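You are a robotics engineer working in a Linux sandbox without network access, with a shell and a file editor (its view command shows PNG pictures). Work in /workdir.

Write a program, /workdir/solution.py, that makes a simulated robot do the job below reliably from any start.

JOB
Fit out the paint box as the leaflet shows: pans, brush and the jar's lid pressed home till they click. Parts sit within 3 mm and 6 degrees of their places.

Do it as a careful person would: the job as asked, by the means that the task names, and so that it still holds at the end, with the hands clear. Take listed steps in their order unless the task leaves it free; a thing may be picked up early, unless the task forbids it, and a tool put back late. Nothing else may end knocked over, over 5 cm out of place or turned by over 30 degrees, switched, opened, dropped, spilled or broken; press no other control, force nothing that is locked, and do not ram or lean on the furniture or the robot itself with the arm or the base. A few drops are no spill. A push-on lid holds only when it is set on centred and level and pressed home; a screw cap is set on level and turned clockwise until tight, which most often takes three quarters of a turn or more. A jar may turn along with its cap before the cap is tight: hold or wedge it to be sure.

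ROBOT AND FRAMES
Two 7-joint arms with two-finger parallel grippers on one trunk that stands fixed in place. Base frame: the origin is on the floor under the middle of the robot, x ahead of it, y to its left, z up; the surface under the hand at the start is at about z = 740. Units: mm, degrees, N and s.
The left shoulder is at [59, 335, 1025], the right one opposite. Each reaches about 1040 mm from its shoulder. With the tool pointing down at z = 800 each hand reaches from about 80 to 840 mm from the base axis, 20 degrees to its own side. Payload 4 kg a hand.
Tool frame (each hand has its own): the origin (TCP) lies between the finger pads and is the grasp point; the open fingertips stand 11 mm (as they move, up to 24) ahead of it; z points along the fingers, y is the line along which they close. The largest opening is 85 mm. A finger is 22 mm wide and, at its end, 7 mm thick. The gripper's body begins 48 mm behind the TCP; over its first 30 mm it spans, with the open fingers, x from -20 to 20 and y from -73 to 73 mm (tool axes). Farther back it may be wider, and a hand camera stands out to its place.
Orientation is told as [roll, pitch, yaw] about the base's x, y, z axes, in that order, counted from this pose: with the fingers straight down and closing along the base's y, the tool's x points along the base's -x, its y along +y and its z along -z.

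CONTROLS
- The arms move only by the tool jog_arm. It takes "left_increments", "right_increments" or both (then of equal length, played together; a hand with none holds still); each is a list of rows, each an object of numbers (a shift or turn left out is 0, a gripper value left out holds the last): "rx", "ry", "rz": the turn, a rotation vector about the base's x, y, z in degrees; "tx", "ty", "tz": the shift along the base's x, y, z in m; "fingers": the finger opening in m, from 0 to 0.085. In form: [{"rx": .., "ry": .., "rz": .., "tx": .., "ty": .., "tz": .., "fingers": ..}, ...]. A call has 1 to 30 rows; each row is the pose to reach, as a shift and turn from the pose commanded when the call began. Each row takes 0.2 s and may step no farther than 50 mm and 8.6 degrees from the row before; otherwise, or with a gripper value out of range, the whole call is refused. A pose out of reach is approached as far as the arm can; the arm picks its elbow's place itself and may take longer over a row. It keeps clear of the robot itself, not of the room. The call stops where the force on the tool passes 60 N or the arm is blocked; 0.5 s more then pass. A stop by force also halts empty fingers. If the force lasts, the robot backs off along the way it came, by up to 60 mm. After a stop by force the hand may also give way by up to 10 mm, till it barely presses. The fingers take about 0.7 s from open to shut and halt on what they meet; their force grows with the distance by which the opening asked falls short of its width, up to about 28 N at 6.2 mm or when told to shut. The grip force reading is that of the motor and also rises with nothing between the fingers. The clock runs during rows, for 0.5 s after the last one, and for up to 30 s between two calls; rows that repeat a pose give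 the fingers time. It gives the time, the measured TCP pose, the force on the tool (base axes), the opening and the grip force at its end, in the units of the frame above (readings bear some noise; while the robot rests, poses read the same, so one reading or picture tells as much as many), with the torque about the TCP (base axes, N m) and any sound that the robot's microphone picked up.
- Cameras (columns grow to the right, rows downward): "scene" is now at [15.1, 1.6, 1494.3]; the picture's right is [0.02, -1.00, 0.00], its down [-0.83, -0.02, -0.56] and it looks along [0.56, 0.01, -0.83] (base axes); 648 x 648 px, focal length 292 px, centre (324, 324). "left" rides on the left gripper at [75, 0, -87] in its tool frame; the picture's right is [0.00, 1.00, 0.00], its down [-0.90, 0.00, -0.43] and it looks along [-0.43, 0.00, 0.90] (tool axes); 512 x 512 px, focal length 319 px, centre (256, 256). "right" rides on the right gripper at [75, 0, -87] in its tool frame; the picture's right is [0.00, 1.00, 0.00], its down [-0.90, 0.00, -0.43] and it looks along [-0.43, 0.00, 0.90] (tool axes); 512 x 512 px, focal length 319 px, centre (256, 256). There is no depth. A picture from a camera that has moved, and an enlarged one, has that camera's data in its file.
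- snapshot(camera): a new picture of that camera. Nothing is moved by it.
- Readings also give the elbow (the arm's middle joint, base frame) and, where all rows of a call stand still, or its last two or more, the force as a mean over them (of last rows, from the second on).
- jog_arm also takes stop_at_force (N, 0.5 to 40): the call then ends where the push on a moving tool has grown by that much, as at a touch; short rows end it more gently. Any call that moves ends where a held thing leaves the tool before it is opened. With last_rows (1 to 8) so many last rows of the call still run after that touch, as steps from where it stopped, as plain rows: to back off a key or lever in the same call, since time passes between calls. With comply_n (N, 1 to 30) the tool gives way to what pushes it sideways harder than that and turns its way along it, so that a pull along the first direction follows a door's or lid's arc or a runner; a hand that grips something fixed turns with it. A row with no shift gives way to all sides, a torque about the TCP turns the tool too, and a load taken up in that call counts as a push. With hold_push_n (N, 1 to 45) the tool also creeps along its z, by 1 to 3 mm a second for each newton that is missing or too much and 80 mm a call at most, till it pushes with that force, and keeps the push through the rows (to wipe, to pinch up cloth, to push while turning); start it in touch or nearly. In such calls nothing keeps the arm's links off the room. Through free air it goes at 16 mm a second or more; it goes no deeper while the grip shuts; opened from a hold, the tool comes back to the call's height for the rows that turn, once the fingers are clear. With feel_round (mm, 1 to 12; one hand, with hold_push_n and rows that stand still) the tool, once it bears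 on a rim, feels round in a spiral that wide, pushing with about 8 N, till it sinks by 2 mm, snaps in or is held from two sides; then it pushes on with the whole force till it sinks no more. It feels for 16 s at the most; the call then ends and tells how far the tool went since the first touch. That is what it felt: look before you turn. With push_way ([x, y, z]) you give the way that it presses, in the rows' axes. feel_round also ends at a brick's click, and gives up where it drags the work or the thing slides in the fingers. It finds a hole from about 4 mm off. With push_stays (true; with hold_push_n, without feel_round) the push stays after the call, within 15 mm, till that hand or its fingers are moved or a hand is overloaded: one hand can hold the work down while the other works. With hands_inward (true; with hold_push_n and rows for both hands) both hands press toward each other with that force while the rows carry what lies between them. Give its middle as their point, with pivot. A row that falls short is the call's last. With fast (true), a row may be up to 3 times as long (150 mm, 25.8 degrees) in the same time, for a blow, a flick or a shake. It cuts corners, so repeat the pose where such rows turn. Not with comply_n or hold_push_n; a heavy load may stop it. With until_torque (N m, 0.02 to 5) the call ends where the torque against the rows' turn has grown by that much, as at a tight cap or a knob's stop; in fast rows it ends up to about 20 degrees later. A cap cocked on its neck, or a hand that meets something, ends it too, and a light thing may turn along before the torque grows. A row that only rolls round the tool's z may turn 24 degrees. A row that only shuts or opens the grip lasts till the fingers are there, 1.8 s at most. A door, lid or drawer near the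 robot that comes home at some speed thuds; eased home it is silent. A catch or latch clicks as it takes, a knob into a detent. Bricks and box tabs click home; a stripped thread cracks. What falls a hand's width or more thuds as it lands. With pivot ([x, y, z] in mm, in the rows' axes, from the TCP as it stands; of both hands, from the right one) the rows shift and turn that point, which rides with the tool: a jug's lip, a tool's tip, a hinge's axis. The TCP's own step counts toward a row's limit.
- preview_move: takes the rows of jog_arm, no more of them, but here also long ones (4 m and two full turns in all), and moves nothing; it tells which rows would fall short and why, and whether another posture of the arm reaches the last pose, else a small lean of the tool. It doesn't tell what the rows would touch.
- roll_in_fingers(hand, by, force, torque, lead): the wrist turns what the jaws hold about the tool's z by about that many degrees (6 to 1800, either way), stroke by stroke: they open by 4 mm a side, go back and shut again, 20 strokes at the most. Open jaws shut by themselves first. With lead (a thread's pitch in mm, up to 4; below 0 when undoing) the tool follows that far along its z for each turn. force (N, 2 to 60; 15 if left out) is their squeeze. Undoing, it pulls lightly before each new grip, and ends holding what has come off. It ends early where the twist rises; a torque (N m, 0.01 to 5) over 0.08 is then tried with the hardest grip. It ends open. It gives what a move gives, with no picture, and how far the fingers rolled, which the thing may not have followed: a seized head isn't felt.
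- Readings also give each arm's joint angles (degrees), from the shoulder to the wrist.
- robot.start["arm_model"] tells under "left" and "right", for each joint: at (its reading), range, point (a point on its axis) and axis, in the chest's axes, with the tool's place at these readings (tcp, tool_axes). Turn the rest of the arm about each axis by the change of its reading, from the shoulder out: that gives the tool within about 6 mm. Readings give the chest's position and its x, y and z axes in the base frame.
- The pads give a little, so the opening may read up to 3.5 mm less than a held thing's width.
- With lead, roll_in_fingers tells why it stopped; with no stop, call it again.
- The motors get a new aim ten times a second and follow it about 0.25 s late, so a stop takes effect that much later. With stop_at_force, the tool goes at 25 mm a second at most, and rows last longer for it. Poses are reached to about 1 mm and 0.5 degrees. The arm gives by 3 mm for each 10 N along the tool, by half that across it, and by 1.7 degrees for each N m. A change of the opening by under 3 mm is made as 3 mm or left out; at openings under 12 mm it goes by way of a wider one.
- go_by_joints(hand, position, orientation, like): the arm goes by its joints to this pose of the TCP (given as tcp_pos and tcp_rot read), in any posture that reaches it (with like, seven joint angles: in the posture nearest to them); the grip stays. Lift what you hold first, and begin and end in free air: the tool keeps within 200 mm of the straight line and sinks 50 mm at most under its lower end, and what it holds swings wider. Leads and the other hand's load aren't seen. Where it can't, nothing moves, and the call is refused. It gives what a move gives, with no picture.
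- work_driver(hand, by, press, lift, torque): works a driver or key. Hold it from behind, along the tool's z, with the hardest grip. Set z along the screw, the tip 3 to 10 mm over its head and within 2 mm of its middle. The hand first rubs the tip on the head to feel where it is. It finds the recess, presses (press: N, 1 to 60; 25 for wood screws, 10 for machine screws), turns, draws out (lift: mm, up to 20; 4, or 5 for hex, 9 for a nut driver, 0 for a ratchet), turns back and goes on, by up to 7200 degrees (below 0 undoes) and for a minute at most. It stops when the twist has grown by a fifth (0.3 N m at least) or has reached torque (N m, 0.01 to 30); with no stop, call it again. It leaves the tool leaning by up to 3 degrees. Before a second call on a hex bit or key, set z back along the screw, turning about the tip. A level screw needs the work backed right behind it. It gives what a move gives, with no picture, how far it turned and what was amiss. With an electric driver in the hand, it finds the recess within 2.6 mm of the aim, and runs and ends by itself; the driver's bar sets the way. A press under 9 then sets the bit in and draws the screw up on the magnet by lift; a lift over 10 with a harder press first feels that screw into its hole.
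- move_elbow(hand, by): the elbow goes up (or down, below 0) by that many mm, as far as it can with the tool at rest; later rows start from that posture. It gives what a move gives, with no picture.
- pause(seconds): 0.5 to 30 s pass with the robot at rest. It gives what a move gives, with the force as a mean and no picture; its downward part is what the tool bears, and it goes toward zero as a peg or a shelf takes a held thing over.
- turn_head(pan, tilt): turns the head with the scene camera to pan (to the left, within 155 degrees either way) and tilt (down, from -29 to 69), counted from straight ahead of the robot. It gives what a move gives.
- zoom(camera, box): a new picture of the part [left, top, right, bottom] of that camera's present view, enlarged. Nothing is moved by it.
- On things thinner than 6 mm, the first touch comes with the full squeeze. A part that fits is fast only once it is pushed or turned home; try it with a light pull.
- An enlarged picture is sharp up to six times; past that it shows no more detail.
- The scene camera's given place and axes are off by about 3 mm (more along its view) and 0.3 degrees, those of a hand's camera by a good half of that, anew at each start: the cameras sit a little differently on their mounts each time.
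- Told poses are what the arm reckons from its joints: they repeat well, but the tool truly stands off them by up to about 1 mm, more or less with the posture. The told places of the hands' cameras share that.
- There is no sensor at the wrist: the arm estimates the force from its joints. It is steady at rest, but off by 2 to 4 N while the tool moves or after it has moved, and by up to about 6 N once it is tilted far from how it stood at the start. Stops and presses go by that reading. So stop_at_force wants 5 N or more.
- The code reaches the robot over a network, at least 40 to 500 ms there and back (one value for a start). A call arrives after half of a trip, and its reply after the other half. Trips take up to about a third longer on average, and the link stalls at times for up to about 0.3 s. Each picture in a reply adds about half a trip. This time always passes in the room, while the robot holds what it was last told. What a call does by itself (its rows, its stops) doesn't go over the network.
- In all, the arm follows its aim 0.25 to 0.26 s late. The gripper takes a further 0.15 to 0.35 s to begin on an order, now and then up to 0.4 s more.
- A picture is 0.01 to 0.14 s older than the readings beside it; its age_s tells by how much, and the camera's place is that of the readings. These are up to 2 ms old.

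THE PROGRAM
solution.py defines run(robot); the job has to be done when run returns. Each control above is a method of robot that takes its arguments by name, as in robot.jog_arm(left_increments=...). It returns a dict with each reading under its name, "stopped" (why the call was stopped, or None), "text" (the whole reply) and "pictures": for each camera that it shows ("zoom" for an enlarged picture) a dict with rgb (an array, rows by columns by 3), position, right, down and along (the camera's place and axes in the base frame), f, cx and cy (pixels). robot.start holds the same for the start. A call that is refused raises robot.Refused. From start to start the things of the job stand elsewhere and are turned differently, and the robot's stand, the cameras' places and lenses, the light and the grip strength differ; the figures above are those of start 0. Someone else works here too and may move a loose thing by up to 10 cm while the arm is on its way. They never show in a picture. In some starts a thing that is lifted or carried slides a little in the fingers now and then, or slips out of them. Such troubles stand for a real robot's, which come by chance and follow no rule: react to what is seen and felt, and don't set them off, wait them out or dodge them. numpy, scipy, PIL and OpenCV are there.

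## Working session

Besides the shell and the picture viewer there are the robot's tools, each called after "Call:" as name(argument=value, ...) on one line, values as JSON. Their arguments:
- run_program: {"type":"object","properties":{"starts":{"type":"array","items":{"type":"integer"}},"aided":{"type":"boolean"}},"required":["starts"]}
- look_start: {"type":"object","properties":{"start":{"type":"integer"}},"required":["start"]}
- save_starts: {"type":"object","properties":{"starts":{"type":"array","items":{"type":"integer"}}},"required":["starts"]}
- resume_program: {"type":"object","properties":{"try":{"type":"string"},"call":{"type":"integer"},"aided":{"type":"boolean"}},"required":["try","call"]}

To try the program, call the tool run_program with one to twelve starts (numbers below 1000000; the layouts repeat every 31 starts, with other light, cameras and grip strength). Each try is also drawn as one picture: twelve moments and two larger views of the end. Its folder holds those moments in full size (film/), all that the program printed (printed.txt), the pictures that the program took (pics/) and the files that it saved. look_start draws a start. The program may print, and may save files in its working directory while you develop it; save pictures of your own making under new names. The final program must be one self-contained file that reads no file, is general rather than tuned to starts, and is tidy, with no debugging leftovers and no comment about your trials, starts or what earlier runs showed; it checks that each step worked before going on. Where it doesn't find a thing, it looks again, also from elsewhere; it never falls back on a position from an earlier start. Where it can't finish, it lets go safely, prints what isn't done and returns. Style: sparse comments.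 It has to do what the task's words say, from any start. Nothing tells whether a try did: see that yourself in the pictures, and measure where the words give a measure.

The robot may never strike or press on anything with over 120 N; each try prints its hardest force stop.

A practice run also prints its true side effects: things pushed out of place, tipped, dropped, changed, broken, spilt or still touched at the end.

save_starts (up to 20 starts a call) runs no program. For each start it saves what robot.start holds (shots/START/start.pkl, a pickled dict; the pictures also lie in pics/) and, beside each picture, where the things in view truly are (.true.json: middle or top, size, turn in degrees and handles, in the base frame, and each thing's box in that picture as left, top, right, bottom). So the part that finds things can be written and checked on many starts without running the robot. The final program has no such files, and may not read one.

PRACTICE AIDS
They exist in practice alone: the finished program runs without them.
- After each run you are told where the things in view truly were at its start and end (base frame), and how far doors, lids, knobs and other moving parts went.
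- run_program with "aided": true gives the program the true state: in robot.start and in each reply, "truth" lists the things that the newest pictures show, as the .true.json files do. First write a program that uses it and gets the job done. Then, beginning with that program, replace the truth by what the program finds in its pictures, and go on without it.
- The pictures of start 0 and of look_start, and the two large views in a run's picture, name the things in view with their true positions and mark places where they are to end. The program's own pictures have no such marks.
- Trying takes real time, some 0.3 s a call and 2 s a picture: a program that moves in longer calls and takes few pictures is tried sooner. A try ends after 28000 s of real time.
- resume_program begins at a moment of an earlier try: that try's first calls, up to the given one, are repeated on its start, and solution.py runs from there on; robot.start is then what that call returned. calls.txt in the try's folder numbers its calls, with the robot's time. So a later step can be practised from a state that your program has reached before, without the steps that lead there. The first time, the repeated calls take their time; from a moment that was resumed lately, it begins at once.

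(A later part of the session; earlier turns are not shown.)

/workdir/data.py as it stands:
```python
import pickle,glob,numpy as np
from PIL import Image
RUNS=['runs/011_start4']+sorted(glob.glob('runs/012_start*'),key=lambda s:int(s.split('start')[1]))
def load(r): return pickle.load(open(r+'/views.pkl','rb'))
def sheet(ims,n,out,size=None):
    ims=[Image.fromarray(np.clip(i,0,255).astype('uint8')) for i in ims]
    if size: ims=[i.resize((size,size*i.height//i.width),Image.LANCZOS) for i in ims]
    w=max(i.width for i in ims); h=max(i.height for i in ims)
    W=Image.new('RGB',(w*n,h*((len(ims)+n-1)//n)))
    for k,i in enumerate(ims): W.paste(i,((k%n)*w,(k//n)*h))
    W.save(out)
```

```bash
cd /workdir; sed -n 301,700p src/f_*.py; cat dbg.py tip.py early.py
```

```text
        ranked = [(cost + self.homeward(part, arm, inv(grip.pose), REACH)[1], arm, grip)
                  for cost, arm, grip in self.picks(pose, [grip for grip in grips(part.kind) if grip.fits_box])]
        for cost, arm, grip in sorted(ranked, key=lambda item: item[0])[:50]:
            if cost < math.inf and (opening := self.opening_for(pose @ grip.pose, grip, solids)):
                return Pick(arm, grip, opening)

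    def for_rolling(self, part, pose, solids):
        """The pick with which a tipped part can be rolled upright on open ground."""
        kind, found = part.kind, []
        skin = np.concatenate([solid.skin(10) for solid in part.solids(pose)])
        if tilt_of(pose) > 9 or clearance(skin, self.fixtures() + self.others(part)) < 12:
            return None
        wide, high = kind.solids[0].high[1], kind.height / 2
        hand = rolling_hand(wide, high, kind.widths[0])
        for arm, same in itertools.product(self.arms, alike(kind, level(pose))):
            hands = [same @ shift(z=rise - high) @ turn(x=angle) @ hand
                     for angle, rise in ((0, 0), (45, 8), (90, wide - high))]
            cost = sum(arm.strain(each @ shift(z=z), REACH + z / 4) for each in hands for z in (0, STANDOFF))
            if cost < 20:
                found.append((cost + norm((hands[0] - arm.pose)[:3]) / 200, arm, hands))
        for _, arm, hands in sorted(found, key=lambda item: item[0]):
            grip = Grip(inv(pose) @ hands[0], kind.widths[0])
            if opening := min(self.opening_for(each, grip, solids) or 0 for each in hands):
                return Pick(arm, grip, opening)

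    def direct(self, part, pose, solids):
        """The pick that takes a part on from a pose with no change of grip."""
        return (self.for_rolling if part.tipped else self.straight_home)(part, pose, solids)

    def free_spots(self, part):
        """Level poses with room round them, on the board before the box or else on the table."""
        box, rows = self.berth, ((-128, BOARD_Z), (-260, TABLE_Z))
        for (x, z), y, yaw in itertools.product(rows, (0, 50, -50, 100, -100, 150, -150, 220, -220), (0, 90, 45, -45)):
            spot = shift(*apply(box, (x, y - box[1, 3], 0))[:2], z + part.kind.height) @ turn(z=yaw_of(box) + yaw)
            points = np.concatenate([solid.skin(10) for solid in part.solids(spot)])
            if clearance(points, self.fixtures() + self.others(part), 25) > 22:
                yield spot

    def by_way_of(self, part, arm, grip, spots, solids):
        for spot in spots:
            hand = spot @ grip.pose
            if arm.strain(hand) < 6 and self.opening_for(hand, grip, solids):
                return spot

    def plan(self, part):
        """How to pick a part up, or None if no grip is free."""
        solids = self.obstacles(part)
        if pick := self.direct(part, part.pose, solids):
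            return pick
        spots = list(itertools.islice((spot for free in self.free_spots(part) for spot in (free, free @ turn(z=180))
                                       if self.direct(part, spot, solids)), 12))
        for aside, depth in itertools.product((0, 0.3, -0.3, 0.6, -0.6), (1, 0.55)):
            for _, arm, grip in self.picks(part.pose, grips(part.kind, depth, aside))[:40]:
                if opening := self.opening_for(part.pose @ grip.pose, grip, solids):
                    if (spot := self.by_way_of(part, arm, grip, spots, solids)) is not None:
                        return Pick(arm, grip, opening, spot)

    def fingertips_on(self, part, pose, arm, solids):
        """The arm and the pose with which shut fingertips reach a part's top at a pose, leaning as little as they can."""
        top = level(pose) @ shift(z=max(solid.high[2] for solid in part.kind.solids))
        for lean, arm, yaw in itertools.product(sorted(range(-40, 41, 8), key=abs), (arm, *self.arms), (90, -90, 0, 180)):
            hand = top @ turn(z=yaw) @ turn(y=lean) @ shift(-np.sign(lean) * PAD, 0, fingertip(0))
            if arm.strain(hand) < 8 and clearance(apply(hand, hand_points(0)), solids, 4) > -1:
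                return arm, hand
        raise Trouble(f"{part.name} can't be reached")

    # ------------------------------------------------------------ handling

    def approach(self, part):
        """Looks at a part from just above it, till the hand stands ready to take it; gives the arm and the pick."""
        arm = self.locate(part)
        pick = self.plan(part)
        for _ in range(4):
            if pick:
                arm = pick.arm
                self.use(arm)
                self.travel(arm, part.pose @ pick.grip.pose @ shift(z=STANDOFF), pick.opening)
            else:
                self.travel(arm, arm.aimed(part.pose[:3, 3], arm.yaw(arm.pose), 75), 85)
            self.look_closely(arm, part)
            if part.seated or not (pick := self.plan(part)):
                return arm, None
            off = untwist(inv(part.pose @ pick.grip.pose @ shift(z=STANDOFF)) @ arm.pose)
            if pick.arm is arm and norm(off[:3]) < 25 and norm(off[3:]) < 25:
                return arm, pick
        raise Trouble(f"no steady grip on {part.name} is found")

    def take(self, part, pick):
        arm, hand = pick.arm, part.pose @ pick.grip.pose
        deeper = 5 if part.kind is BRUSH else 0  # so thin that the fingertips must find what it lies on
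        arm.move(hand @ shift(z=STANDOFF - 10), opening=pick.opening)
        met = arm.feel(hand @ shift(z=-deeper), 10, 4)
        high = (inv(hand) @ arm.pose)[2, 3]
        if high > 1.7 + deeper / 3:
            self.balks += 1
            raise Trouble(f"the fingers met something above {part.name}")
        if met and deeper:
            hand = hand @ shift(z=high)
        elif abs(high) > 0.5:
            arm.move(hand)
        arm.fingers(0)
        if not -3.5 < arm.reading("opening") - pick.grip.width < 2.5:
            arm.fingers(pick.opening)
            raise Trouble(f"{part.name} isn't between the fingers as it should be")
        off = untwist(inv(arm.pose) @ hand) * (1, 0, 1, 0, 1, 0)
        arm.held, arm.load = part, twist(off) @ inv(pick.grip.pose)
        part.pressed, part.astray = False, part.tipped

    def way_out(self, part):
        """A level shift that brings a part to where it can be gripped."""
        solids, things = self.obstacles(part), self.fixtures() + self.others(part)
        skin = np.concatenate([solid.skin(5) for solid in part.kind.solids])
        flat = level(part.pose)
        flat[2, 3] = BOARD_Z + part.kind.height
        least = min(clearance(apply(shift(z=2) @ part.pose, skin), things, 2), 0) - 0.5
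        for length, angle in itertools.product((12, 24, 40, 60), sorted(range(0, 360, 30), key=lambda a: abs(a - 180))):
            way = apply(turn(z=angle), (length, 0, 0))
            if all(clearance(apply(shift(*way * t) @ shift(z=2) @ part.pose, skin), things, 2) > least
                   for t in (0.25, 0.5, 0.75, 1)):
                on_board = clearance(apply(shift(*way) @ flat, skin), things, 2) > 0
                goal = shift(*way) @ (flat if on_board else part.pose)
                if any(self.opening_for(goal @ grip.pose, grip, solids)
                       for _, _, grip in self.picks(goal, grips(part.kind))[:8]):
                    return way
        raise Trouble(f"{part.name} can't be gripped or slid free")

    def push_along(self, arm, part, way):
        steps = (way * -length / norm(way) - (0, 0, part.kind.dip + 2) for length in itertools.count(0, 2))
        behind = next(step for step in steps if clearance(part.pose[None, :3, 3] + step, part.solids()) > 13)
        arm, hand = self.fingertips_on(part, shift(*behind) @ part.pose, arm, self.obstacles(part) + part.solids())
        self.use(arm)
        self.travel(arm, shift(z=25) @ hand, 0)
        if arm.feel(hand, 6):
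            raise Trouble(f"the fingertips don't get behind {part.name}")
        arm.feel(shift(*way * (1 + 14 / norm(way))) @ hand, 15, 3)
        return arm

    def drag_along(self, arm, part, way):
        arm, hand = self.fingertips_on(part, part.pose, arm, self.others(part))
        self.use(arm)
        self.travel(arm, shift(z=22) @ hand, 0)
        if not arm.feel(shift(z=-12) @ hand, 5):
            raise Trouble(f"the fingertips don't meet {part.name}")
        goal = shift(*way * (1 + 8 / norm(way))) @ arm.pose
        arm.jog(arm.between(arm.pose, goal, 4), hold_push_n=6, push_way=[0, 0, -1])
        return arm

    def slide(self, arm, part):
        """Shifts a part that can't be gripped, with the fingertips behind it or else on top of it."""
        way = self.way_out(part)
        try:
            arm = self.push_along(arm, part, way)
        except Trouble:
            arm = self.drag_along(arm, part, way)
        part.pose = shift(*way) @ part.pose
        arm.move(shift(z=STANDOFF) @ arm.pose)
        arm.fingers(60)

    def let_go(self, arm, room):
        part, arm.held = arm.held, None
        part.pose = arm.pose @ arm.load
        arm.fingers(arm.reading("opening") + room)
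        arm.move(arm.pose @ shift(z=15), arm.pose @ shift(z=STANDOFF))

    def set_down(self, arm, spot):
        self.travel(arm, shift(z=28) @ spot @ inv(arm.load))
        if not arm.held.tipped:
            with suppress(NotSeen):
                self.look_at_load(arm)
        hand = spot @ inv(arm.load)
        arm.move(shift(z=6) @ hand)
        arm.feel(shift(z=-9) @ hand, 6)
        self.let_go(arm, 10)

    def stand_up(self, arm, part):
        """Rolls a held pan that has tipped over upright, in quarter turns with a new grip for each."""
        kind, width = part.kind, part.kind.widths[0]
        wide, high = kind.solids[0].high[1], kind.height / 2
        middle = shift(*part.pose[:3, 3]) @ shift(z=-high) @ turn(z=yaw_of(arm.pose) - 90)
        for quarter in range(kind.quarters):
            hand = rolling_hand(wide, high, width)
            if quarter:
                arm.fingers(width + 10)
                arm.move(middle @ shift(z=4) @ turn(x=45) @ hand, middle @ hand)
                arm.fingers(0)
            raised = middle @ shift(z=math.hypot(wide, high) - high + 6)
            arm.move(*[raised @ turn(x=angle) @ hand for angle in (0, 30, 60, 90)])
            middle, wide, high = middle @ shift(z=wide - high), high, wide
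            arm.feel(middle @ shift(z=-8) @ turn(x=90) @ hand, 5)
        self.let_go(arm, 10)
        part.kind, part.pose = PAN, middle @ shift(z=high)

    def insert(self, arm, part):
        kind = part.kind

        def caught():
            return (arm.pose - hand)[2, 3] > kind.sink - 2.5 and not self.link.latched

        self.travel(arm, shift(z=kind.sink + 18) @ self.homeward(part, arm, arm.load)[0])
        self.look_at_box(arm)
        self.look_at_load(arm)
        hand, cost = self.homeward(part, arm, arm.load)
        if cost == math.inf:
            raise Trouble(f"{part.name} has slid too far in the fingers")
        arm.move(shift(z=kind.sink + 3) @ hand)
        if not arm.feel(shift(z=-9) @ hand, 7):
            raise Trouble(f"{part.name} meets nothing at its place")
        if caught():
            arm.jog([arm.pose] * 5, hold_push_n=12, feel_round=3, push_way=[0, 0, -1])
        if caught():
            raise Trouble(f"{part.name} doesn't go into its place")
        if kind.clicks and not self.link.latched:
            arm.feel(shift(z=-26) @ arm.pose, 22)
        self.let_go(arm, 4.5 if kind in (DISH, BRUSH) else 8)
        self.check(arm, part)
        self.press_home(arm, part)

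    def check(self, arm, part):
        self.look_at_box(arm)
        if self.in_place(part, part.kind.sink):
            part.pose = self.box @ part.home
        self.look_closely(arm, part)

    def wants_pressing(self, part):
        return part.kind.clicks and not part.seated and (part.clicked or self.in_place(part, part.kind.sink))

    def press(self, arm, part):
        """Pushes on a part in its place with the fingertips; gives the arm that did it."""
        arm, hand = self.fingertips_on(part, self.box @ part.home, arm, self.others(part))
        self.use(arm)
        self.travel(arm, shift(z=part.kind.sink + 12) @ hand, 0)
        arm.feel(shift(z=-35) @ hand, 32)
        arm.move(shift(z=10) @ hand, hand @ shift(z=STANDOFF - 8))
        arm.fingers(60)
        part.pressed = True
        return arm

    def press_home(self, arm, part):
        for _ in range(3):
            if self.wants_pressing(part):
                arm = self.press(arm, part)
                self.check(arm, part)

    def advance(self, part):
        arm, pick = self.approach(part)
        if self.wants_pressing(part) and not part.pressed:
            self.press_home(arm, part)
        elif pick:
            self.take(part, pick)
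            if pick.spot is not None:
                self.set_down(arm, pick.spot)
            elif part.tipped:
                self.stand_up(arm, part)
            else:
                self.insert(arm, part)
        elif not part.seated:
            self.slide(arm, part)

    def recover(self):
        """Draws the hands back and puts down what they hold."""
        for arm in self.arms:
            if arm.held:
                spots = (spot for spot in self.free_spots(arm.held) if arm.strain(spot @ inv(arm.load)) < math.inf)
                if (spot := next(spots, None)) is not None:
                    self.set_down(arm, spot)
                else:
                    arm.feel(shift(z=-90) @ arm.pose, 6)
                    self.let_go(arm, 10)
            elif arm.pose[2, 3] < BOARD_Z + 80:
                arm.move(arm.pose @ shift(z=STANDOFF))

    def fit_in(self, part):
        self.link.latched, self.balks = part.clicked, 0
        for _ in range(8):
            if part.seated:
                return
            try:
                self.advance(part)
            except Lost:
                raise
            except Trouble as why:
                print(f"{part.name}: {why}")
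                with suppress(Trouble):
                    self.recover()
        if not part.seated:
            raise Trouble(f"{part.name} can't be fitted")

    def fit_all(self):
        for part in self.parts:
            self.fit_in(part)
        if self.link.loosened:
            for part in self.parts:
                if part.kind.clicks:
                    self.press(self.arms[0], part)
            self.link.loosened = False

    def undone(self):
        return [part.name for part in self.parts if not part.seated] if self.parts else ["all the parts"]


def run(robot):
    job = Job(robot)
    for last in (False, False, True):
        try:
            if not job.parts:
                job.begin()
            job.fit_all()
        except Trouble as why:
            print(why)
        with suppress(Trouble):
            job.recover()
            if job.parts and not last:
                job.inspect()
        if not job.undone():
            break
    for arm in job.arms:
        with suppress(Trouble):
            job.park(arm)
    print("Not done: " + ", ".join(job.undone()) if job.undone() else "The paint box is fitted out.")


# ---- debug hooks (not part of the final file)
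import pickle as _pk, time as _tm, traceback as _tb
np.set_printoptions(precision=2, suppress=True, linewidth=200)
_LOG = open("log.txt", "w", buffering=1); _N = [0]; _J = []; _REC = []
def _log(*a): print(*a, file=_LOG)
_call = Link.call
def _dcall(self, control, **k):
    r = _call(self, control, **k); _N[0] += 1
    if control == "jog_arm":
        h = "left" if "left_increments" in k else "right"; o = {a: b for a, b in k.items() if "incr" not in a}
        extra = [l.replace('tool went since the first touch','')[:120] for l in r["text"].split("\n") if not l.startswith(("left_", "right_", "chest", "head", "t:", h + " joints", "stopped"))]
        _log(f"  #{_N[0]} t{r['t']:.0f} {h[0]} n{len(k[h + '_increments'])}", o or "", r[h + "_tcp_pos"], r[h + "_tcp_rot"], "F", r[h + "_force"], "op", r[h + "_opening"], str(r["stopped"]).split("): ")[-1][:24] if r["stopped"] else "", extra or "")
    elif control == "go_by_joints": _log(f"  #{_N[0]}", control, r[k["hand"] + "_joint angles"], r[k["hand"] + "_tcp_pos"], r["stopped"])
    else: _log(f"  #{_N[0]}", control, k, r.get("heard") or "")
    return r
Link.call = _dcall
def _truth(part, pose):
    T = _J[0].link.readings.get("truth") or []
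    nm = {"brush": "travel brush", "jar": "water jar", "lid": "jar lid", "mixing dish": "mixing dish"}.get(part.name, "paint pan")
    c = apply(pose, [0, 0, -part.kind.height / 2 if part.tipped else {"brush": 0, "jar": -8.5}.get(part.name, -part.kind.height / 2)])
    T = [t for t in T if t["name"] == nm]
    if not T: return ""
    t = min(T, key=lambda t: norm(c - t["centre"])); return f"truth {t['centre']} y{t['yaw']} t{t['tilt']} err {c - t['centre']}"
def _new(): return not _REC or _REC[-1][0] != _N[0]
def _wrapf(name, show):
    f = globals()[name]
    def g(*a, **k):
        t0 = _tm.time()
        try: r = f(*a, **k)
        except Trouble as e:
            _log(" ", name, "!!", e); _new() and len(_REC) < 300 and _REC.append((_N[0], name, tuple(replace(x) if isinstance(x, Part) else x for x in a), None, _J[0].link.readings.get("truth"))); raise
        _log(" ", name, show(a, r), f"{_tm.time() - t0:.1f}s")
        if name in ("fit_held", "fit_closely", "find_part") and len(_REC) < 300 and (name != "find_part" or len(a[0].rgb) < 600) and _new(): _REC.append((_N[0], name, tuple(replace(x) if isinstance(x, Part) else x for x in a), r, _J[0].link.readings.get("truth")))
        return r
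    globals()[name] = g
_wrapf("fit_box", lambda a, r: (untwist(r[0]), round(float(r[1]), 2)))
def _nm(p): return p.name + (f" T{p.kind.height:.0f}" if p.tipped else "")
_wrapf("find_part", lambda a, r: f"{_nm(a[1])} {untwist(r[0])} s{r[1]:.2f}")
_wrapf("fit_closely", lambda a, r: f"{_nm(a[1])} {None if r[0] is None else untwist(r[0])} q{r[1]:.2f} " + (_truth(a[1], r[0]) if r[0] is not None else ""))
_wrapf("fit_held", lambda a, r: f"{a[1].name} slip {untwist(r[0] @ inv(a[3]))} q{r[1]:.2f} " + _truth(a[1], a[2] @ r[0]))
_wrapf("find_outline", lambda a, r: f"{_nm(a[1])} {untwist(r)}")
_bf = best_fit
def best_fit(view, part, g, b, sigma):
    r = _bf(view, part, g, b, sigma)
    if tuple(sigma) == (3, 3, 0.5, 1, 1, 3): _log("  insp", part.name, r[0] is not None and untwist(inv(g[0]) @ r[0]), round(float(r[1]), 2))
    return r
_wrapf("mount_from", lambda a, r: (untwist(r[0]), untwist(r[1])))
def _wrapm(name, show=None):
    f = getattr(Job, name)
    def g(self, *a, **k):
        if not _J: _J.append(self)
        if not show: _log(name, [getattr(x, "name", getattr(x, "side", "")) for x in a])
        t0 = _tm.time()
        try: r = f(self, *a, **k)
        except Trouble as e: _log(" ", name, "!!", e); raise
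        if show: _log(" ", name, show(self, a, r), f"{_tm.time() - t0:.1f}s")
        return r
    setattr(Job, name, g)
for _n in ("begin", "survey", "approach", "take", "insert", "set_down", "recover", "push_along", "drag_along", "press", "inspect", "stand_up"): _wrapm(_n)
_wrapm("plan", lambda s, a, r: r and f"{r.arm.side} lean {r.grip.cost*2} tcp {r.grip.pose[:3,3]} w{r.grip.width} op{r.opening} yaw {r.arm.yaw(a[0].pose @ r.grip.pose):.0f} spot {None if r.spot is None else untwist(r.spot)[[0, 1, 5]]}")
_wrapm("begin", lambda s, a, r: f"leaflet {untwist(s.leaflet)} mid {apply(s.leaflet, SHEET.mean(0))}")
_wrapm("way_out", lambda s, a, r: r)
_wrapm("fingertips_on", lambda s, a, r: (r[0].side, untwist(r[1])))
_wrapm("check", lambda s, a, r: f"{a[1].name} {s.miss(a[1], a[1].pose)} {a[1].seated}")
_run = run
def run(robot):
    try: _run(robot)
    except Exception: _tb.print_exc(); _log(_tb.format_exc()); print(_tb.format_exc()[-1500:])
    _seen = {}
    def view(x): return dict(view=1, rgb=np.uint8((x.rgb * 0.8).clip(0, 255)), told=x.told, pose=x.pose, f=x.f, centre=x.centre)
    def plain(x):
        if isinstance(x, View): return _seen.setdefault(id(x), None) or _seen.__setitem__(id(x), view(x)) or _seen[id(x)]
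        if 0: return dict(view=1, rgb=np.float16(x.rgb) if 0 else np.uint8((x.rgb * 0.8).clip(0, 255)), told=x.told, pose=x.pose, f=x.f, centre=x.centre)
        if isinstance(x, Part): return dict(part=x.name, hue=x.hue, height=x.kind.height, tipped=bool(x.tipped))
        if isinstance(x, Solid): return dict(solid=(x.pose, x.low, x.high))
        if isinstance(x, (list, tuple)): return [plain(y) for y in x]
        return x
    _pk.dump(plain(_REC), open("rec.pkl", "wb"))
    print("calls", _N[0], "t", _J[0].link.readings["t"] if _J else 0)


# ---- practice only: tip parts over before they are fitted
import random as _rd
_fit_in = Job.fit_in; _tipped = set(); _gave = set()
def _blind(self, part, pick):
    self.use(pick.arm); self.travel(pick.arm, part.pose @ pick.grip.pose @ shift(z=STANDOFF), pick.opening); self.take(part, pick)
def _tip(self, part, how, inbox, R):
    self.approach(part)
    part.kind = replace(PAN, quarters=2 if how == "over" else 1)
    for _ in range(3):
        pick = self.plan(part); _blind(self, part, pick)
        if pick.spot is None: self.stand_up(pick.arm, part); break
        self.set_down(pick.arm, pick.spot)
    arm = pick.arm
    part.kind = PAN_UPSIDE_DOWN if how == "over" else PAN_ON_SIDE
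    part.pose = part.pose @ turn(z=180)
    self.look_closely(arm, part)
    solids = self.obstacles(part)
    for _, arm, grip in self.picks(part.pose, [g for g in grips(part.kind) if g.cost == 0]):
        if op := self.opening_for(part.pose @ grip.pose, grip, solids): break
    _blind(self, part, Pick(arm, grip, op))
    for _ in range(200):
        x, y = (R.uniform(-70, 70), R.uniform(-135, 135)) if inbox else (R.uniform(-170, 130), R.uniform(-330, 330))
        goal = self.box @ shift(x, y, part.kind.height) @ turn(z=R.uniform(0, 360))
        skin = np.concatenate([s.skin(5) for s in part.solids(goal)])
        if not inbox and clearance(skin, self.fixtures() + self.others(part)) < 3: continue
        z = next(z for z in range(2, 80) if clearance(skin + (0, 0, z), solids) > 2)
        hand = shift(z=z) @ goal @ inv(arm.load)
        if arm.strain(hand @ shift(z=20)) < 4 and clearance(apply(hand, hand_points(grip.width + 14)), solids) > 2: break
    self.travel(arm, shift(z=20) @ hand); arm.move(hand)
    _log("DROP", part.name, how, "box" if inbox else "board", untwist(shift(z=z) @ goal))
    self.let_go(arm, 14)
    part.kind = PAN; part.astray = True; part.pose = shift(R.uniform(-25, 25), R.uniform(-25, 25)) @ part.pose
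def _dfit(self, part):
    if part.name in _gave or part.kind not in PAN_LIES: return
    R = _rd.Random(hash((tuple(np.round(self.arms[0].camera.whole.eye, 1)), len(_tipped))))
    if part.name not in _tipped and part.kind is PAN:
        _tipped.add(part.name); self.link.latched = False
        how = ["over", "side", "side"][len(_tipped) % 3]
        if TIP(part):
            try: _tip(self, part, how, R.random() < INBOX, R)
            except Trouble as e:
                print("TIP FAILED", part.name, e); _log("TIP FAILED", e)
                with suppress(Trouble): self.recover()
                part.kind = PAN; part.astray = True
    try: _fit_in(self, part)
    except Trouble as e: print("GAVE UP", e); _log("GAVE UP", part.name); _gave.add(part.name); part.pose = None
Job.fit_in = _dfit
TIP, INBOX = (lambda part: True), 0.4
_locate = Job.locate
def _dlocate(self, part):
    try: return _locate(self, part)
    except NotSeen: print("GAVE UP (lost)", part.name); _log("GAVE UP lost", part.name); _gave.add(part.name); part.seated = "lost"; part.pose = None; raise
Job.locate = _dlocate
Job.inspect = lambda self: None
Job.undone = lambda self: []

# ---- practice only: odd pans are tipped, even ones fall early on their way
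TIP, INBOX = (lambda part: int(part.name[-1]) % 2 == 1), 0.6
_dropped = set(); _insert = Job.insert; _jog = Arm.jog; _want = [None]; _RR = _rd.Random()
def _dinsert(self, arm, part):
    _want[0] = part if part.name not in _dropped and not TIP(part) else None
    try: return _insert(self, arm, part)
    finally: _want[0] = None
def _djog(self, poses, opening=None, **o):
    part = _want[0]
    if part is not None and self.held is part and not o and len(poses) > 6:
        _dropped.add(part.name); _want[0] = None
        _RR.seed(int(abs(self.camera.whole.eye[0]) * 1000))
        k = _RR.randint(1, max(1, len(poses) // 2)); end = _RR.randint(min(k + 3, len(poses)), len(poses))
        start, rows = self.pose, []
        for i, pose in enumerate(poses[:k + 1] + [poses[k]] * 3 + poses[k + 1:end]):
            step = np.r_[(pose - start)[:3, 3] / 1000, untwist(pose @ inv(start))[3:]]
            rows.append(dict(zip(("tx", "ty", "tz", "rx", "ry", "rz"), step.tolist())))
            if i >= k: rows[-1]["fingers"] = (self.reading("opening") + 14) / 1000 if i < k + 5 else 0
        _log("DROP", part.name, "early", untwist(poses[k] @ self.load)[:3], "believed", untwist(poses[end - 1] @ self.load)[:3])
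        self.link.call("jog_arm", **{f"{self.side}_increments": rows[:30]})
        self.held.pose, self.held.astray, self.held = self.pose @ self.load, True, None
        raise Trouble("test drop")
    return _jog(self, poses, opening, **o)
Job.insert, Arm.jog = _dinsert, _djog
```

```bash
cd /workdir; ls runs | tail -5; ls runs/*042* ; for d in runs/*042*/*/; do echo $d; done; cat scan.py ends.py
```

```text
041_start211
042_start1
042_start21
042_start25
042_start8
runs/042_start1:
calls.txt
film
film.png
log.txt
pics
printed.txt
rec.pkl
solution.py

runs/042_start21:
calls.txt
film
film.png
log.txt
pics
printed.txt
rec.pkl
solution.py

runs/042_start25:
calls.txt
film
film.png
log.txt
pics
printed.txt
rec.pkl
solution.py

runs/042_start8:
calls.txt
film
film.png
log.txt
pics
printed.txt
rec.pkl
solution.py
runs/042_start1/film/
runs/042_start1/pics/
runs/042_start21/film/
runs/042_start21/pics/
runs/042_start25/film/
runs/042_start25/pics/
runs/042_start8/film/
runs/042_start8/pics/
import sys,glob,re,collections
for run in sys.argv[1:]:
  for f in sorted(glob.glob(f'runs/{run}_*/log.txt')):
    L=open(f).read().split('\n'); out=[]; cur=''
    takes=collections.Counter()
    for i,l in enumerate(L):
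        m=re.match(r"take \['([^']+)'",l)
        if m: takes[m[1]]+=1
        m=re.search(r'fit_closely (.*?) (\[.*\]|None) q([\d.]+)',l)
        if m and float(m[3])<0.72: out.append(f'close {m[1]} q{m[3]}')
        m=re.search(r'fit_held (.*?) slip \[(.*)\] q([\d.]+)',l)
        if m and float(m[3])<0.62: out.append(f'held {m[1]} q{m[3]}')
        m=re.search(r'fit_box.*\), ([\d.]+)\)',l)
        if m and float(m[1])<0.42 and i>20: out.append(f'box q{m[1]}')
        if re.search(r'(fit_box|fit_held) !!',l) and i>20: out.append(l.strip()[:14])
        if re.match(r'  check.*False',l): out.append(re.sub(r' +',' ',l.strip())[:60])
        if 'feel_round' in l: out.append('feelround')
        if 'pop' in l or 'thud' in l: out.append('heard '+l.split('heard')[1][:12])
        if re.match(r'(push_along|drag_along|stand_up|press) ',l): out.append(l.split()[0])
        m=re.match(r'  insp (.*?) (\[.*\]|False) ([\d.]+)',l)
        if m and float(m[3])<0.6: out.append(f'insp {m[1]} {m[3]}')
        m=re.search(r'find_part (.*?) \[.*\] s([\d.]+)',l)
        if m and float(m[2])<0.2: out.append(f'find {m[1]} {m[2]}')
    print(f.split('/')[1],{k:v for k,v in takes.items() if v>2},'; '.join(out))
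import sys,glob
from PIL import Image, ImageDraw
run=sys.argv[1]; ds=sorted(glob.glob(f'runs/{run}_start*'))
W,H=420,250; cols=3; rows=(len(ds)+cols-1)//cols
im=Image.new('RGB',(W*cols,H*rows))
for i,d in enumerate(ds):
    p=sorted(glob.glob(d+'/pics/*_zoom.png'))[-1]; a=Image.open(p); w,h=a.size
    a=a.crop((0,int(h*0.2),w,int(h*0.8))).resize((W,H)); ImageDraw.Draw(a).text((4,4),d.split('start')[1],fill=(255,255,0)); im.paste(a,(i%cols*W,i//cols*H))
im.save('v/ends.png')
```

```bash
cd /workdir; for s in 1 21; do echo == $s; grep -n -E "DROP|GAVE|^take|^set_down|^stand_up" runs/042_start$s/log.txt | cut -c1-150 | sed -n 1,60p; done
```

```text
== 1
73:take ['pan 1', '']
77:set_down ['left', '']
86:take ['pan 1', '']
90:stand_up ['right', 'pan 1']
99:take ['pan 1', '']
106:DROP pan 1 side box [582.55 -92.15 785.     0.     0.     0.95]
245:take ['pan 1', '']
249:set_down ['right', '']
268:take ['pan 1', '']
272:stand_up ['right', 'pan 1']
287:take ['pan 1', '']
318:take ['pan 2', '']
323:DROP pan 2 early [710.95 105.09 788.14] believed [702.47  84.05 788.06]
337:take ['pan 2', '']
368:take ['pan 3', '']
372:set_down ['left', '']
381:take ['pan 3', '']
385:stand_up ['right', 'pan 3']
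399:take ['pan 3', '']
405:DROP pan 3 over box [575.43 -62.54 770.97   0.01  -0.    87.28]
602:take ['pan 3', '']
641:take ['pan 3', '']
678:take ['pan 3', '']
734:take ['pan 3', '']
790:take ['pan 3', '']
970:take ['pan 3', '']
1025:take ['pan 3', '']
1029:set_down ['right', '']
1036:GAVE UP pan 3
1049:take ['pan 4', '']
1055:DROP pan 4 early [737.63 262.45 788.09] believed [716.06 142.99 787.99]
1070:take ['pan 4', '']
1075:set_down ['left', '']
1093:take ['pan 4', '']
1130:take ['pan 5', '']
1135:set_down ['left', '']
1144:take ['pan 5', '']
1149:stand_up ['right', 'pan 5']
1158:take ['pan 5', '']
1165:DROP pan 5 side board [511.98 -65.04 775.86   0.01   0.    20.33]
1182:take ['pan 5', '']
1186:set_down ['left', '']
1206:take ['pan 5', '']
1210:stand_up ['left', 'pan 5']
1225:take ['pan 5', '']
1255:take ['pan 6', '']
1260:DROP pan 6 early [484.88 143.95 788.14] believed [574.24  40.96 788.01]
1275:take ['pan 6', '']
1307:take ['pan 7', '']
1312:set_down ['left', '']
1321:take ['pan 7', '']
1326:stand_up ['right', 'pan 7']
1335:take ['pan 7', '']
1341:DROP pan 7 side box [663.35  -9.93 794.91   0.02   0.   -37.15]
1369:take ['pan 7', '']
1373:stand_up ['right', 'pan 7']
1645:take ['pan 7', '']
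1650:set_down ['left', '']
1671:take ['pan 7', '']
1675:stand_up ['left', 'pan 7']
== 21
73:take ['pan 1', '']
77:set_down ['left', '']
86:take ['pan 1', '']
90:stand_up ['right', 'pan 1']
99:take ['pan 1', '']
105:DROP pan 1 side box [679.25 121.49 787.     0.     0.     1.55]
248:take ['pan 1', '']
253:set_down ['left', '']
273:take ['pan 1', '']
278:stand_up ['left', 'pan 1']
292:take ['pan 1', '']
321:take ['pan 2', '']
326:DROP pan 2 early [729.68 157.01 788.12] believed [694.95 146.33 788.09]
340:take ['pan 2', '']
372:take ['pan 3', '']
377:set_down ['left', '']
386:take ['pan 3', '']
390:stand_up ['right', 'pan 3']
404:take ['pan 3', '']
410:DROP pan 3 over box [628.32 170.75 772.92  -0.02   0.01 130.59]
580:take ['pan 3', '']
609:take ['pan 3', '']
639:take ['pan 3', '']
670:take ['pan 3', '']
704:take ['pan 3', '']
783:take ['pan 3', '']
829:take ['pan 3', '']
885:take ['pan 3', '']
893:GAVE UP pan 3
909:take ['pan 4', '']
913:set_down ['left', '']
931:take ['pan 4', '']
936:DROP pan 4 early [542.38  13.35 788.1 ] believed [628.37  52.37 788.01]
950:take ['pan 4', '']
981:take ['pan 5', '']
985:set_down ['left', '']
994:take ['pan 5', '']
999:stand_up ['right', 'pan 5']
1008:take ['pan 5', '']
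1014:DROP pan 5 side box [663.42 127.08 795.05   0.01   0.    98.89]
1184:take ['pan 5', '']
1280:take ['pan 5', '']
1285:set_down ['left', '']
1307:take ['pan 5', '']
1312:stand_up ['right', 'pan 5']
1521:take ['pan 5', '']
1525:set_down ['left', '']
1546:take ['pan 5', '']
1551:stand_up ['left', 'pan 5']
1570:take ['pan 5', '']
1599:take ['pan 6', '']
1604:DROP pan 6 early [486.52 454.9  791.8 ] believed [670.95  42.88 788.37]
1662:take ['pan 6', '']
1667:set_down ['left', '']
1685:take ['pan 6', '']
1689:stand_up ['left', 'pan 6']
1703:take ['pan 6', '']
1734:take ['pan 7', '']
1738:set_down ['left', '']
1747:take ['pan 7', '']
```

```bash
cd /workdir; sed -n 405,1036p runs/042_start1/log.txt | grep -E "find_outline|fit_closely|^take|^approach|!!|^survey|plan" | grep -v "find_part !!" | cut -c1-210 | awk 'NR<=110'
```

```text
approach ['pan 3']
  plan right lean 16.0 tcp [ 0.   11.91 17.26] w45 op61 yaw -180 spot [ 514.25   -0.12 -179.94] 1.1s
  fit_closely pan 3 [ 812.37 -128.62  735.98   14.41   15.65   89.15] q0.51 truth [685.0, 42.0, 757.0] y90.0 t0 err [ 125.08 -170.72  -27.63] 3.7s
  fit_closely pan 3 T28 None q0.00  3.6s
  fit_closely pan 3 T28 [ 821.41 -140.06  798.32    3.47  -10.9    89.96] q0.36 truth [685.0, 42.0, 757.0] y90.0 t0 err [ 137.55 -179.84   27.54] 3.6s
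  fit_closely pan 3 T28 None q0.00  4.1s
  fit_closely pan 3 T28 [ 799.93 -141.95  773.08    8.4     5.4    89.43] q0.37 truth [685.0, 42.0, 757.0] y90.0 t0 err [ 112.79 -183.48    2.26] 4.2s
  fit_closely pan 3 T28 [ 798.3  -126.23  769.3     4.84   -3.98   88.05] q0.22 truth [685.0, 42.0, 757.0] y90.0 t0 err [ 113.19 -166.85   -1.63] 2.9s
  find_outline !! pan 3 isn't seen
  fit_closely pan 3 T14 [ 817.92 -136.01  774.26    9.08   11.64   89.74] q0.50 truth [685.0, 42.0, 757.0] y90.0 t0 err [ 131.32 -178.21   10.44] 3.5s
  fit_closely pan 3 T14 [ 822.16 -139.33  793.15  -15.11  -40.95   81.81] q0.28 truth [685.0, 42.0, 757.0] y90.0 t0 err [ 141.31 -179.62   30.77] 3.1s
  fit_closely pan 3 T14 [ 814.86 -128.42  763.52   -0.56   18.5    91.47] q0.47 truth [685.0, 42.0, 757.0] y90.0 t0 err [ 128.52 -171.91   -0.19] 3.6s
  fit_closely pan 3 T14 [ 815.16 -129.17  764.14   10.92   14.59   89.69] q0.38 truth [685.0, 42.0, 757.0] y90.0 t0 err [ 128.21 -171.46    0.43] 3.4s
  find_outline !! pan 3 isn't seen
  approach !! pan 3 isn't where it was
approach ['pan 3']
  fit_closely pan 3 T28 [ 848.98 -267.28  789.95   10.38   26.83  131.23] q0.41 truth [580.0, -63.0, 761.0] y178.0 t161 err [ 265.19 -208.15   16.04] 4.0s
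  fit_closely pan 3 T28 [813.38 -91.   782.17   0.08   1.3  -60.14] q0.20 truth [685.0, 42.0, 757.0] y90.0 t0 err [ 128.13 -132.83   11.17] 3.1s
  fit_closely pan 3 T14 [809.41  58.5  761.08  -4.56  -0.38  90.15] q0.23 truth [686.0, 75.0, 757.0] y90.0 t0 err [123.79 -16.82  -2.9 ] 2.3s
survey []
  fit_closely pan 3 T28 [804.45 -15.94 790.35  -2.85   0.96 -90.3 ] q0.24 truth [685.0, 42.0, 757.0] y90.0 t0 err [118.86 -58.23  19.36] 2.7s
  fit_closely pan 3 T14 [805.57  47.05 776.69  10.53  -8.22  93.77] q0.33 truth [685.0, 42.0, 757.0] y90.0 t0 err [120.35   6.47  12.84] 2.4s
  fit_closely pan 3 T28 [579.25 -58.09 789.97 -25.29  12.95 -94.1 ] q0.52 truth [580.0, -63.0, 761.0] y178.0 t161 err [-6.52  3.36 16.3 ] 2.9s
  fit_closely pan 3 T28 [ 589.61 -289.66  773.72  -16.08  -14.45  145.27] q0.12 truth [580.0, -63.0, 761.0] y178.0 t161 err [  13.15 -225.     -0.72] 2.5s
  fit_closely pan 3 T14 [ 599.25 -299.6   755.27   -2.12   -1.82  158.14] q0.05 truth [580.0, -63.0, 761.0] y178.0 t161 err [  19.46 -236.48  -12.73] 2.5s
  fit_closely pan 3 T28 [ 797.57   -8.94  796.49   -0.56    0.6  -100.21] q0.11 truth [685.0, 42.0, 757.0] y90.0 t0 err [112.4  -50.92  25.49] 2.6s
  fit_closely pan 3 T14 [ 600.38 -297.23  761.8     6.23   -1.07   67.39] q0.11 truth [580.0, -63.0, 761.0] y178.0 t161 err [  20.09 -233.57   -6.16] 2.4s
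  fit_closely pan 3 T28 [ 805.93 -240.57  798.37  -23.5    -1.86  173.99] q0.32 truth [580.0, -63.0, 761.0] y178.0 t161 err [ 229.65 -177.42   23.87] 2.5s
  fit_closely pan 3 T14 [ 598.9  -306.51  766.7     7.53    1.43   21.32] q0.06 truth [580.0, -63.0, 761.0] y178.0 t161 err [  18.56 -242.65   -1.23] 2.5s
  fit_closely pan 3 T28 [ 849.72 -266.19  791.89   12.22   25.88  131.22] q0.41 truth [580.0, -63.0, 761.0] y178.0 t161 err [ 265.68 -206.75   17.97] 2.7s
  fit_closely pan 3 T28 None q0.00  2.3s
  fit_closely pan 3 T28 None q0.00  3.0s
  fit_closely pan 3 T28 None q0.00  3.1s
  fit_closely pan 3 T28 [ 694.03 -160.55  773.46   20.82  -24.1   167.99] q0.67 truth [580.0, -63.0, 761.0] y178.0 t161 err [111.01 -93.43  -0.58] 2.7s
  fit_closely pan 3 T28 [795.61 -47.99 794.25  20.64   7.06  91.65] q0.39 truth [685.0, 42.0, 757.0] y90.0 t0 err [106.36 -88.03  24.05] 2.3s
  fit_closely pan 3 T28 None q0.00  2.7s
  fit_closely pan 3 T28 None q0.00  3.0s
  fit_closely pan 3 T28 None q0.00  2.8s
  find_outline !! pan 3 isn't seen
  fit_closely pan 3 T14 [ 689.94 -150.31  770.23   -2.4    -2.6     0.93] q0.80 truth [580.0, -63.0, 761.0] y178.0 t161 err [110.26 -87.6    2.24] 3.0s
  find_outline pan 3 T14 [ 689.94 -150.31  770.23   -2.4    -2.6     0.93] 6.8s
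  fit_closely pan 3 T14 [ 689.98 -151.26  769.09    1.04    0.53   -0.23] q0.72 truth [580.0, -63.0, 761.0] y178.0 t161 err [109.92 -88.14   1.09] 2.5s
  fit_closely pan 3 T28 [ 806.95 -237.1   771.67    3.53    2.64  142.86] q0.28 truth [580.0, -63.0, 761.0] y178.0 t161 err [ 226.17 -174.36   -3.3 ] 2.1s
  fit_closely pan 3 T14 [809.67  65.69 766.03  -9.41   3.98  90.23] q0.21 truth [686.0, 75.0, 757.0] y90.0 t0 err [124.1  -10.34   2.12] 2.1s
  fit_closely pan 3 T28 None q0.00  2.1s
  fit_closely pan 3 T28 [698.21   4.89 784.47 -11.38  17.07   8.55] q0.80 truth [685.0, 42.0, 757.0] y90.0 t0 err [  9.35 -40.13  14.36] 2.3s
  find_outline pan 3 T28 [698.21   4.89 784.47 -11.38  17.07   8.55] 7.8s
  fit_closely pan 3 T28 [696.6    4.19 782.91 -18.31   3.33   1.93] q0.53 truth [685.0, 42.0, 757.0] y90.0 t0 err [ 10.87 -42.21  12.64] 2.4s
  fit_closely pan 3 T14 [ 693.82 -121.88  784.44   -1.63  -11.99    0.21] q0.97 truth [580.0, -63.0, 761.0] y178.0 t161 err [115.28 -59.07  16.6 ] 0.2s
  find_outline pan 3 T14 [ 693.82 -121.88  784.44   -1.63  -11.99    0.21] 5.1s
  fit_closely pan 3 T14 [ 697.07 -121.78  783.4    -1.56    5.63    0.1 ] q0.77 truth [580.0, -63.0, 761.0] y178.0 t161 err [116.38 -58.97  15.44] 2.3s
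  plan right lean 4.0 tcp [-1.25  0.   17.77] w28 op44 yaw -180 spot [514.25  -0.12  45.06] 0.4s
  fit_closely pan 3 T14 [ 696.44 -121.98  775.25   -0.38    0.56    0.  ] q0.76 truth [580.0, -63.0, 761.0] y178.0 t161 err [116.37 -59.02   7.25] 2.9s
  plan right lean 0.0 tcp [ 0.    0.   17.07] w28 op44 yaw -180 spot [514.25  -0.12  45.06] 0.3s
take ['pan 3', '']
  take !! pan 3 isn't between the fingers as it should be
approach ['pan 3']
  fit_closely pan 3 T28 [ 601.03 -261.8   783.72   -0.41    0.2   -24.49] q0.28 truth [580.0, -63.0, 761.0] y178.0 t161 err [  20.96 -198.89    8.72] 2.1s
  fit_closely pan 3 T14 [818.78 -97.12 760.39  20.43   5.98 163.18] q0.27 truth [685.0, 42.0, 757.0] y90.0 t0 err [ 132.02 -139.39   -3.38] 2.4s
  fit_closely pan 3 T28 [ 622.16 -109.39  768.85    0.71   23.05  178.  ] q0.59 truth [580.0, -63.0, 761.0] y178.0 t161 err [ 42.04 -49.96  -5.69] 2.5s
  fit_closely pan 3 T28 [589.13 -17.88 776.52  -4.43  -3.22  90.31] q0.70 truth [580.0, -63.0, 761.0] y178.0 t161 err [10.31 44.93  1.57] 2.4s
  fit_closely pan 3 T28 [588.02 -17.88 776.11 -12.84 -11.49  89.97] q0.66 truth [580.0, -63.0, 761.0] y178.0 t161 err [11.76 44.93  1.62] 2.3s
  fit_closely pan 3 T28 None q0.00  2.6s
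  fit_closely pan 3 T28 [ 625.74 -107.78  775.45    8.74   21.7   177.02] q0.59 truth [580.0, -63.0, 761.0] y178.0 t161 err [ 44.34 -48.14   0.93] 2.9s
  fit_closely pan 3 T28 None q0.00  2.6s
  fit_closely pan 3 T28 [ 642.32 -147.12  797.15   11.18   14.15  175.79] q0.44 truth [580.0, -63.0, 761.0] y178.0 t161 err [ 60.49 -86.29  22.44] 2.8s
  fit_closely pan 3 T28 None q0.00  3.3s
  find_outline !! pan 3 isn't seen
  fit_closely pan 3 T14 None q0.00  2.8s
  fit_closely pan 3 T14 None q0.00  2.7s
  fit_closely pan 3 T14 [685.97 -56.34 770.41   1.02   1.87   0.  ] q1.00 truth [685.0, 42.0, 757.0] y90.0 t0 err [  0.74 -98.22   6.41] 0.1s
  find_outline pan 3 T14 [685.97 -56.34 770.41   1.02   1.87   0.  ] 10.8s
  fit_closely pan 3 T14 [686.03 -56.41 765.46   1.57   0.15  -0.01] q0.88 truth [685.0, 42.0, 757.0] y90.0 t0 err [  1.01 -98.21   1.46] 0.1s
  plan right lean 0.0 tcp [ 0.    0.   15.09] w45 op61 yaw -90 spot [514.25  -0.12  45.06] 0.4s
  fit_closely pan 3 T14 [687.38 -50.02 779.43   7.97   1.66  -0.92] q0.78 truth [685.0, 42.0, 757.0] y90.0 t0 err [  2.19 -91.05  15.5 ] 3.3s
  plan right lean 0.0 tcp [ 0.    0.   15.09] w45 op61 yaw -91 spot [514.25  -0.12  45.06] 0.5s
take ['pan 3', '']
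  take !! pan 3 isn't between the fingers as it should be
approach ['pan 3']
  fit_closely pan 3 T28 [807.56 -17.73 781.71  -9.85   3.51 -92.24] q0.21 truth [685.0, 42.0, 757.0] y90.0 t0 err [120.48 -60.66  10.89] 3.1s
  fit_closely pan 3 T14 [805.12 -90.07 786.72  26.52   9.04 148.85] q0.22 truth [685.0, 42.0, 757.0] y90.0 t0 err [ 117.65 -132.25   23.17] 2.8s
  fit_closely pan 3 T28 [ 686.39 -140.02  783.32    5.93    8.79  177.17] q0.80 truth [580.0, -63.0, 761.0] y178.0 t161 err [105.43 -78.38   8.42] 2.6s
  find_outline pan 3 T28 [ 686.39 -140.02  783.32    5.93    8.79  177.17] 6.1s
  fit_closely pan 3 T28 [ 686.72 -135.9   794.93    3.36   -4.52  178.27] q0.68 truth [580.0, -63.0, 761.0] y178.0 t161 err [106.2  -72.18  19.96] 3.1s
  fit_closely pan 3 T14 [684.33 -19.77 770.59 -13.53  -0.23  -0.14] q0.96 truth [685.0, 42.0, 757.0] y90.0 t0 err [ -0.64 -63.41   6.79] 2.1s
  find_outline pan 3 T14 [684.33 -19.77 770.59 -13.53  -0.23  -0.14] 7.0s
  fit_closely pan 3 T14 [684.62 -21.22 769.38  -6.57  -1.17   0.16] q0.88 truth [685.0, 42.0, 757.0] y90.0 t0 err [ -0.24 -64.02   5.42] 0.6s
  plan left lean 0.0 tcp [ 0.    0.   15.09] w45 op61 yaw 90 spot [514.25  -0.12  45.06] 0.5s
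  fit_closely pan 3 T14 [689.09 -29.57 772.38   1.5   -0.83  -0.21] q0.77 truth [685.0, 42.0, 757.0] y90.0 t0 err [  4.19 -71.39   8.38] 3.3s
  plan right lean 0.0 tcp [ 0.    0.   15.09] w45 op61 yaw -90 spot [514.25  -0.12  45.06] 0.5s
  fit_closely pan 3 T14 [685.88 -24.65 764.53   0.73   0.49  -0.32] q0.83 truth [685.0, 42.0, 757.0] y90.0 t0 err [  0.83 -66.56   0.53] 3.2s
  plan right lean 0.0 tcp [ 0.    0.   15.09] w45 op61 yaw -90 spot [514.25  -0.12  45.06] 0.4s
take ['pan 3', '']
  take !! pan 3 isn't between the fingers as it should be
approach ['pan 3']
  fit_closely pan 3 T28 [780.15 -67.69 790.36  -4.36   3.28  87.61] q0.34 truth [685.0, 42.0, 757.0] y90.0 t0 err [  95.29 -110.89   19.42] 3.5s
  fit_closely pan 3 T14 [809.9  -50.39 759.66  -1.58  -1.8   90.1 ] q0.21 truth [685.0, 42.0, 757.0] y90.0 t0 err [125.16 -92.37  -4.33] 4.6s
  fit_closely pan 3 T28 [599.69  62.08 795.29   9.16  -9.86  84.65] q0.56 truth [686.0, 75.0, 757.0] y90.0 t0 err [-86.07  -9.96  24.61] 2.9s
  fit_closely pan 3 T28 [594.18  62.14 782.51   5.69 -12.7   84.32] q0.58 truth [686.0, 75.0, 757.0] y90.0 t0 err [-90.59 -10.04  11.85] 3.5s
  fit_closely pan 3 T28 [594.7   56.98 783.75  -5.23  -1.4   90.9 ] q0.62 truth [685.0, 42.0, 757.0] y90.0 t0 err [-89.27  14.4   12.8 ] 6.0s
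  fit_closely pan 3 T28 [ 686.12 -139.81  783.37    4.17    8.8   177.5 ] q0.83 truth [580.0, -63.0, 761.0] y178.0 t161 err [105.44 -78.18   8.46] 5.4s
  find_outline pan 3 T28 [ 686.12 -139.81  783.37    4.17    8.8   177.5 ] 21.8s
  fit_closely pan 3 T28 [ 686.51 -134.98  792.03    2.85    1.26  178.38] q0.67 truth [580.0, -63.0, 761.0] y178.0 t161 err [106.06 -72.17  17.04] 2.8s
  fit_closely pan 3 T14 [684.7  -13.18 786.32  -9.47  -6.15   0.95] q0.88 truth [685.0, 42.0, 757.0] y90.0 t0 err [  0.45 -56.32  22.46] 1.9s
  find_outline pan 3 T14 [684.7  -13.18 786.32  -9.47  -6.15   0.95] 5.9s
  fit_closely pan 3 T14 [685.38 -13.27 785.88 -10.08  -1.54   0.32] q0.82 truth [685.0, 42.0, 757.0] y90.0 t0 err [  0.57 -56.49  21.99] 4.0s
  plan left lean 0.0 tcp [ 0.    0.   15.09] w45 op61 yaw 90 spot [514.25  -0.12  45.06] 0.3s
  fit_closely pan 3 T14 [690.12  -5.63 788.     4.9   10.34   1.31] q0.56 truth [685.0, 42.0, 757.0] y90.0 t0 err [  3.86 -47.05  24.13] 3.2s
  fit_closely pan 3 T28 [689.79   0.9  785.6   -2.97   6.37   2.4 ] q0.62 truth [685.0, 42.0, 757.0] y90.0 t0 err [  3.25 -41.85  14.71] 3.5s
  fit_closely pan 3 T28 [686.64   4.71 782.29 -10.15  -9.    -3.47] q0.70 truth [685.0, 42.0, 757.0] y90.0 t0 err [  3.74 -39.81  11.68] 4.2s
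```

```bash
cd /workdir; cat rec.py dev.py | head -80; grep mount_from runs/042_start1/log.txt runs/042_start21/log.txt
```

```text
from dev import *
def unplain(x):
    if isinstance(x,dict) and 'view' in x:
        v=View.__new__(View);v.rgb=np.float32(x['rgb'])/0.8;v.told=x['told'];v.pose=x['pose'];v.eye=v.pose[:3,3];v.f=x['f'];v.centre=x['centre'];return v
    if isinstance(x,dict) and 'part' in x:
        p=[p for p in parts_in_order([0]*8) if p.name==x['part']][0];p.hue=x['hue'];return p
    if isinstance(x,dict) and 'solid' in x: return Solid(*x['solid'])
    if isinstance(x,list): return [unplain(y) for y in x]
    return x
def rec(run): return unplain(pickle.load(open(f'/workdir/runs/{run}/rec.pkl','rb')))
def tile(ims,n,name):
    ims=[cv2.resize(i,(512,512)) if i.shape[0]!=512 else i for i in ims]
    while len(ims)%n: ims.append(np.zeros_like(ims[0]))
    cv2.imwrite(name,np.vstack([np.hstack(ims[i:i+n]) for i in range(0,len(ims),n)])[...,::-1])
_unplain=unplain
def unplain(x):
    y=_unplain(x)
    if isinstance(x,dict) and x.get('tipped') and y.kind is PAN: y.kind=PAN_ON_SIDE if x['height']==28 else PAN_UPSIDE_DOWN
    return y
import glob
def source(): return ''.join(open(f).read() for f in sorted(glob.glob('/workdir/src/[a-z]_*.py')))
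exec(compile(source(),'sol','exec'),globals())
from data import *
np.set_printoptions(precision=2,suppress=True,linewidth=170)
def overlay(view,edges,pose,solids=(),blockers=(),im=None,col=(255,0,0)):
    if im is None: im=(np.clip(view.rgb/np.percentile(view.rgb,99.5),0,1)**.8*255).astype('uint8').copy()
    try: sc=EdgeScan(view,edges,pose,solids,blockers,1)
    except NotSeen: return im
    for u in sc.pixels: cv2.circle(im,tuple((u*16).astype(int)),12,col,-1,cv2.LINE_AA,4)
    return im
def told(p):
    T=shift(*p['tcp']);T[:3,:3]=Rotation.from_euler('xyz',p['rot'],degrees=True).as_matrix()@np.diag([-1.,1,-1]);return T
def tipz(w): return 11+57.15*(math.sqrt(1-(w/114.3-.0932)**2)-.7598)
def fingers(T,w):
    t=tipz(w);L=[cuboid((-24,24),(-75,75),(-120,-44))]
    for s in(-1,1): L+=[cuboid((-11,11),(s*w/2,s*(w/2+8)),(t-20,t)),cuboid((-14,14),(s*w/2,s*(w/2+16)),(t-40,t-20)),cuboid((-20,20),(s*(w/2-10),s*75),(-50,t-40))]
    return [x.moved(T) for x in L]
FITS=pickle.load(open('/workdir/boxfits.pkl','rb'))
def vw(r,p):
    h=p.get('hand','scene');f=FITS[r]
    if h not in f['white']: return None
    return View(p,f['mount'].get(h,np.eye(4)),f['white'][h])
def hsv(c): return cv2.cvtColor(np.float32(c).reshape(1,1,3),cv2.COLOR_RGB2HSV)[0,0]
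runs/042_start1/log.txt:  mount_from (array([-2.59, -0.14,  0.54, -0.03, -0.16, -0.03]), array([642.98, -40.  , 746.  ,   0.  ,   0.  ,   0.1 ])) 0.1s
runs/042_start1/log.txt:  mount_from (array([-1.06, -1.32, -0.29, -0.25, -0.05, -0.01]), array([642.29, -39.62, 746.  ,   0.  ,   0.  ,   0.06])) 0.1s
runs/042_start21/log.txt:  mount_from (array([ 0.  ,  0.71,  1.93, -0.02, -0.01, -0.  ]), array([642.04,  60.85, 746.  ,   0.  ,   0.  ,  -0.2 ])) 0.1s
runs/042_start21/log.txt:  mount_from (array([-0.73, -1.04,  2.27,  0.25,  0.05,  0.06]), array([642.25,  60.5 , 746.  ,   0.  ,   0.  ,   0.22])) 0.0s
```

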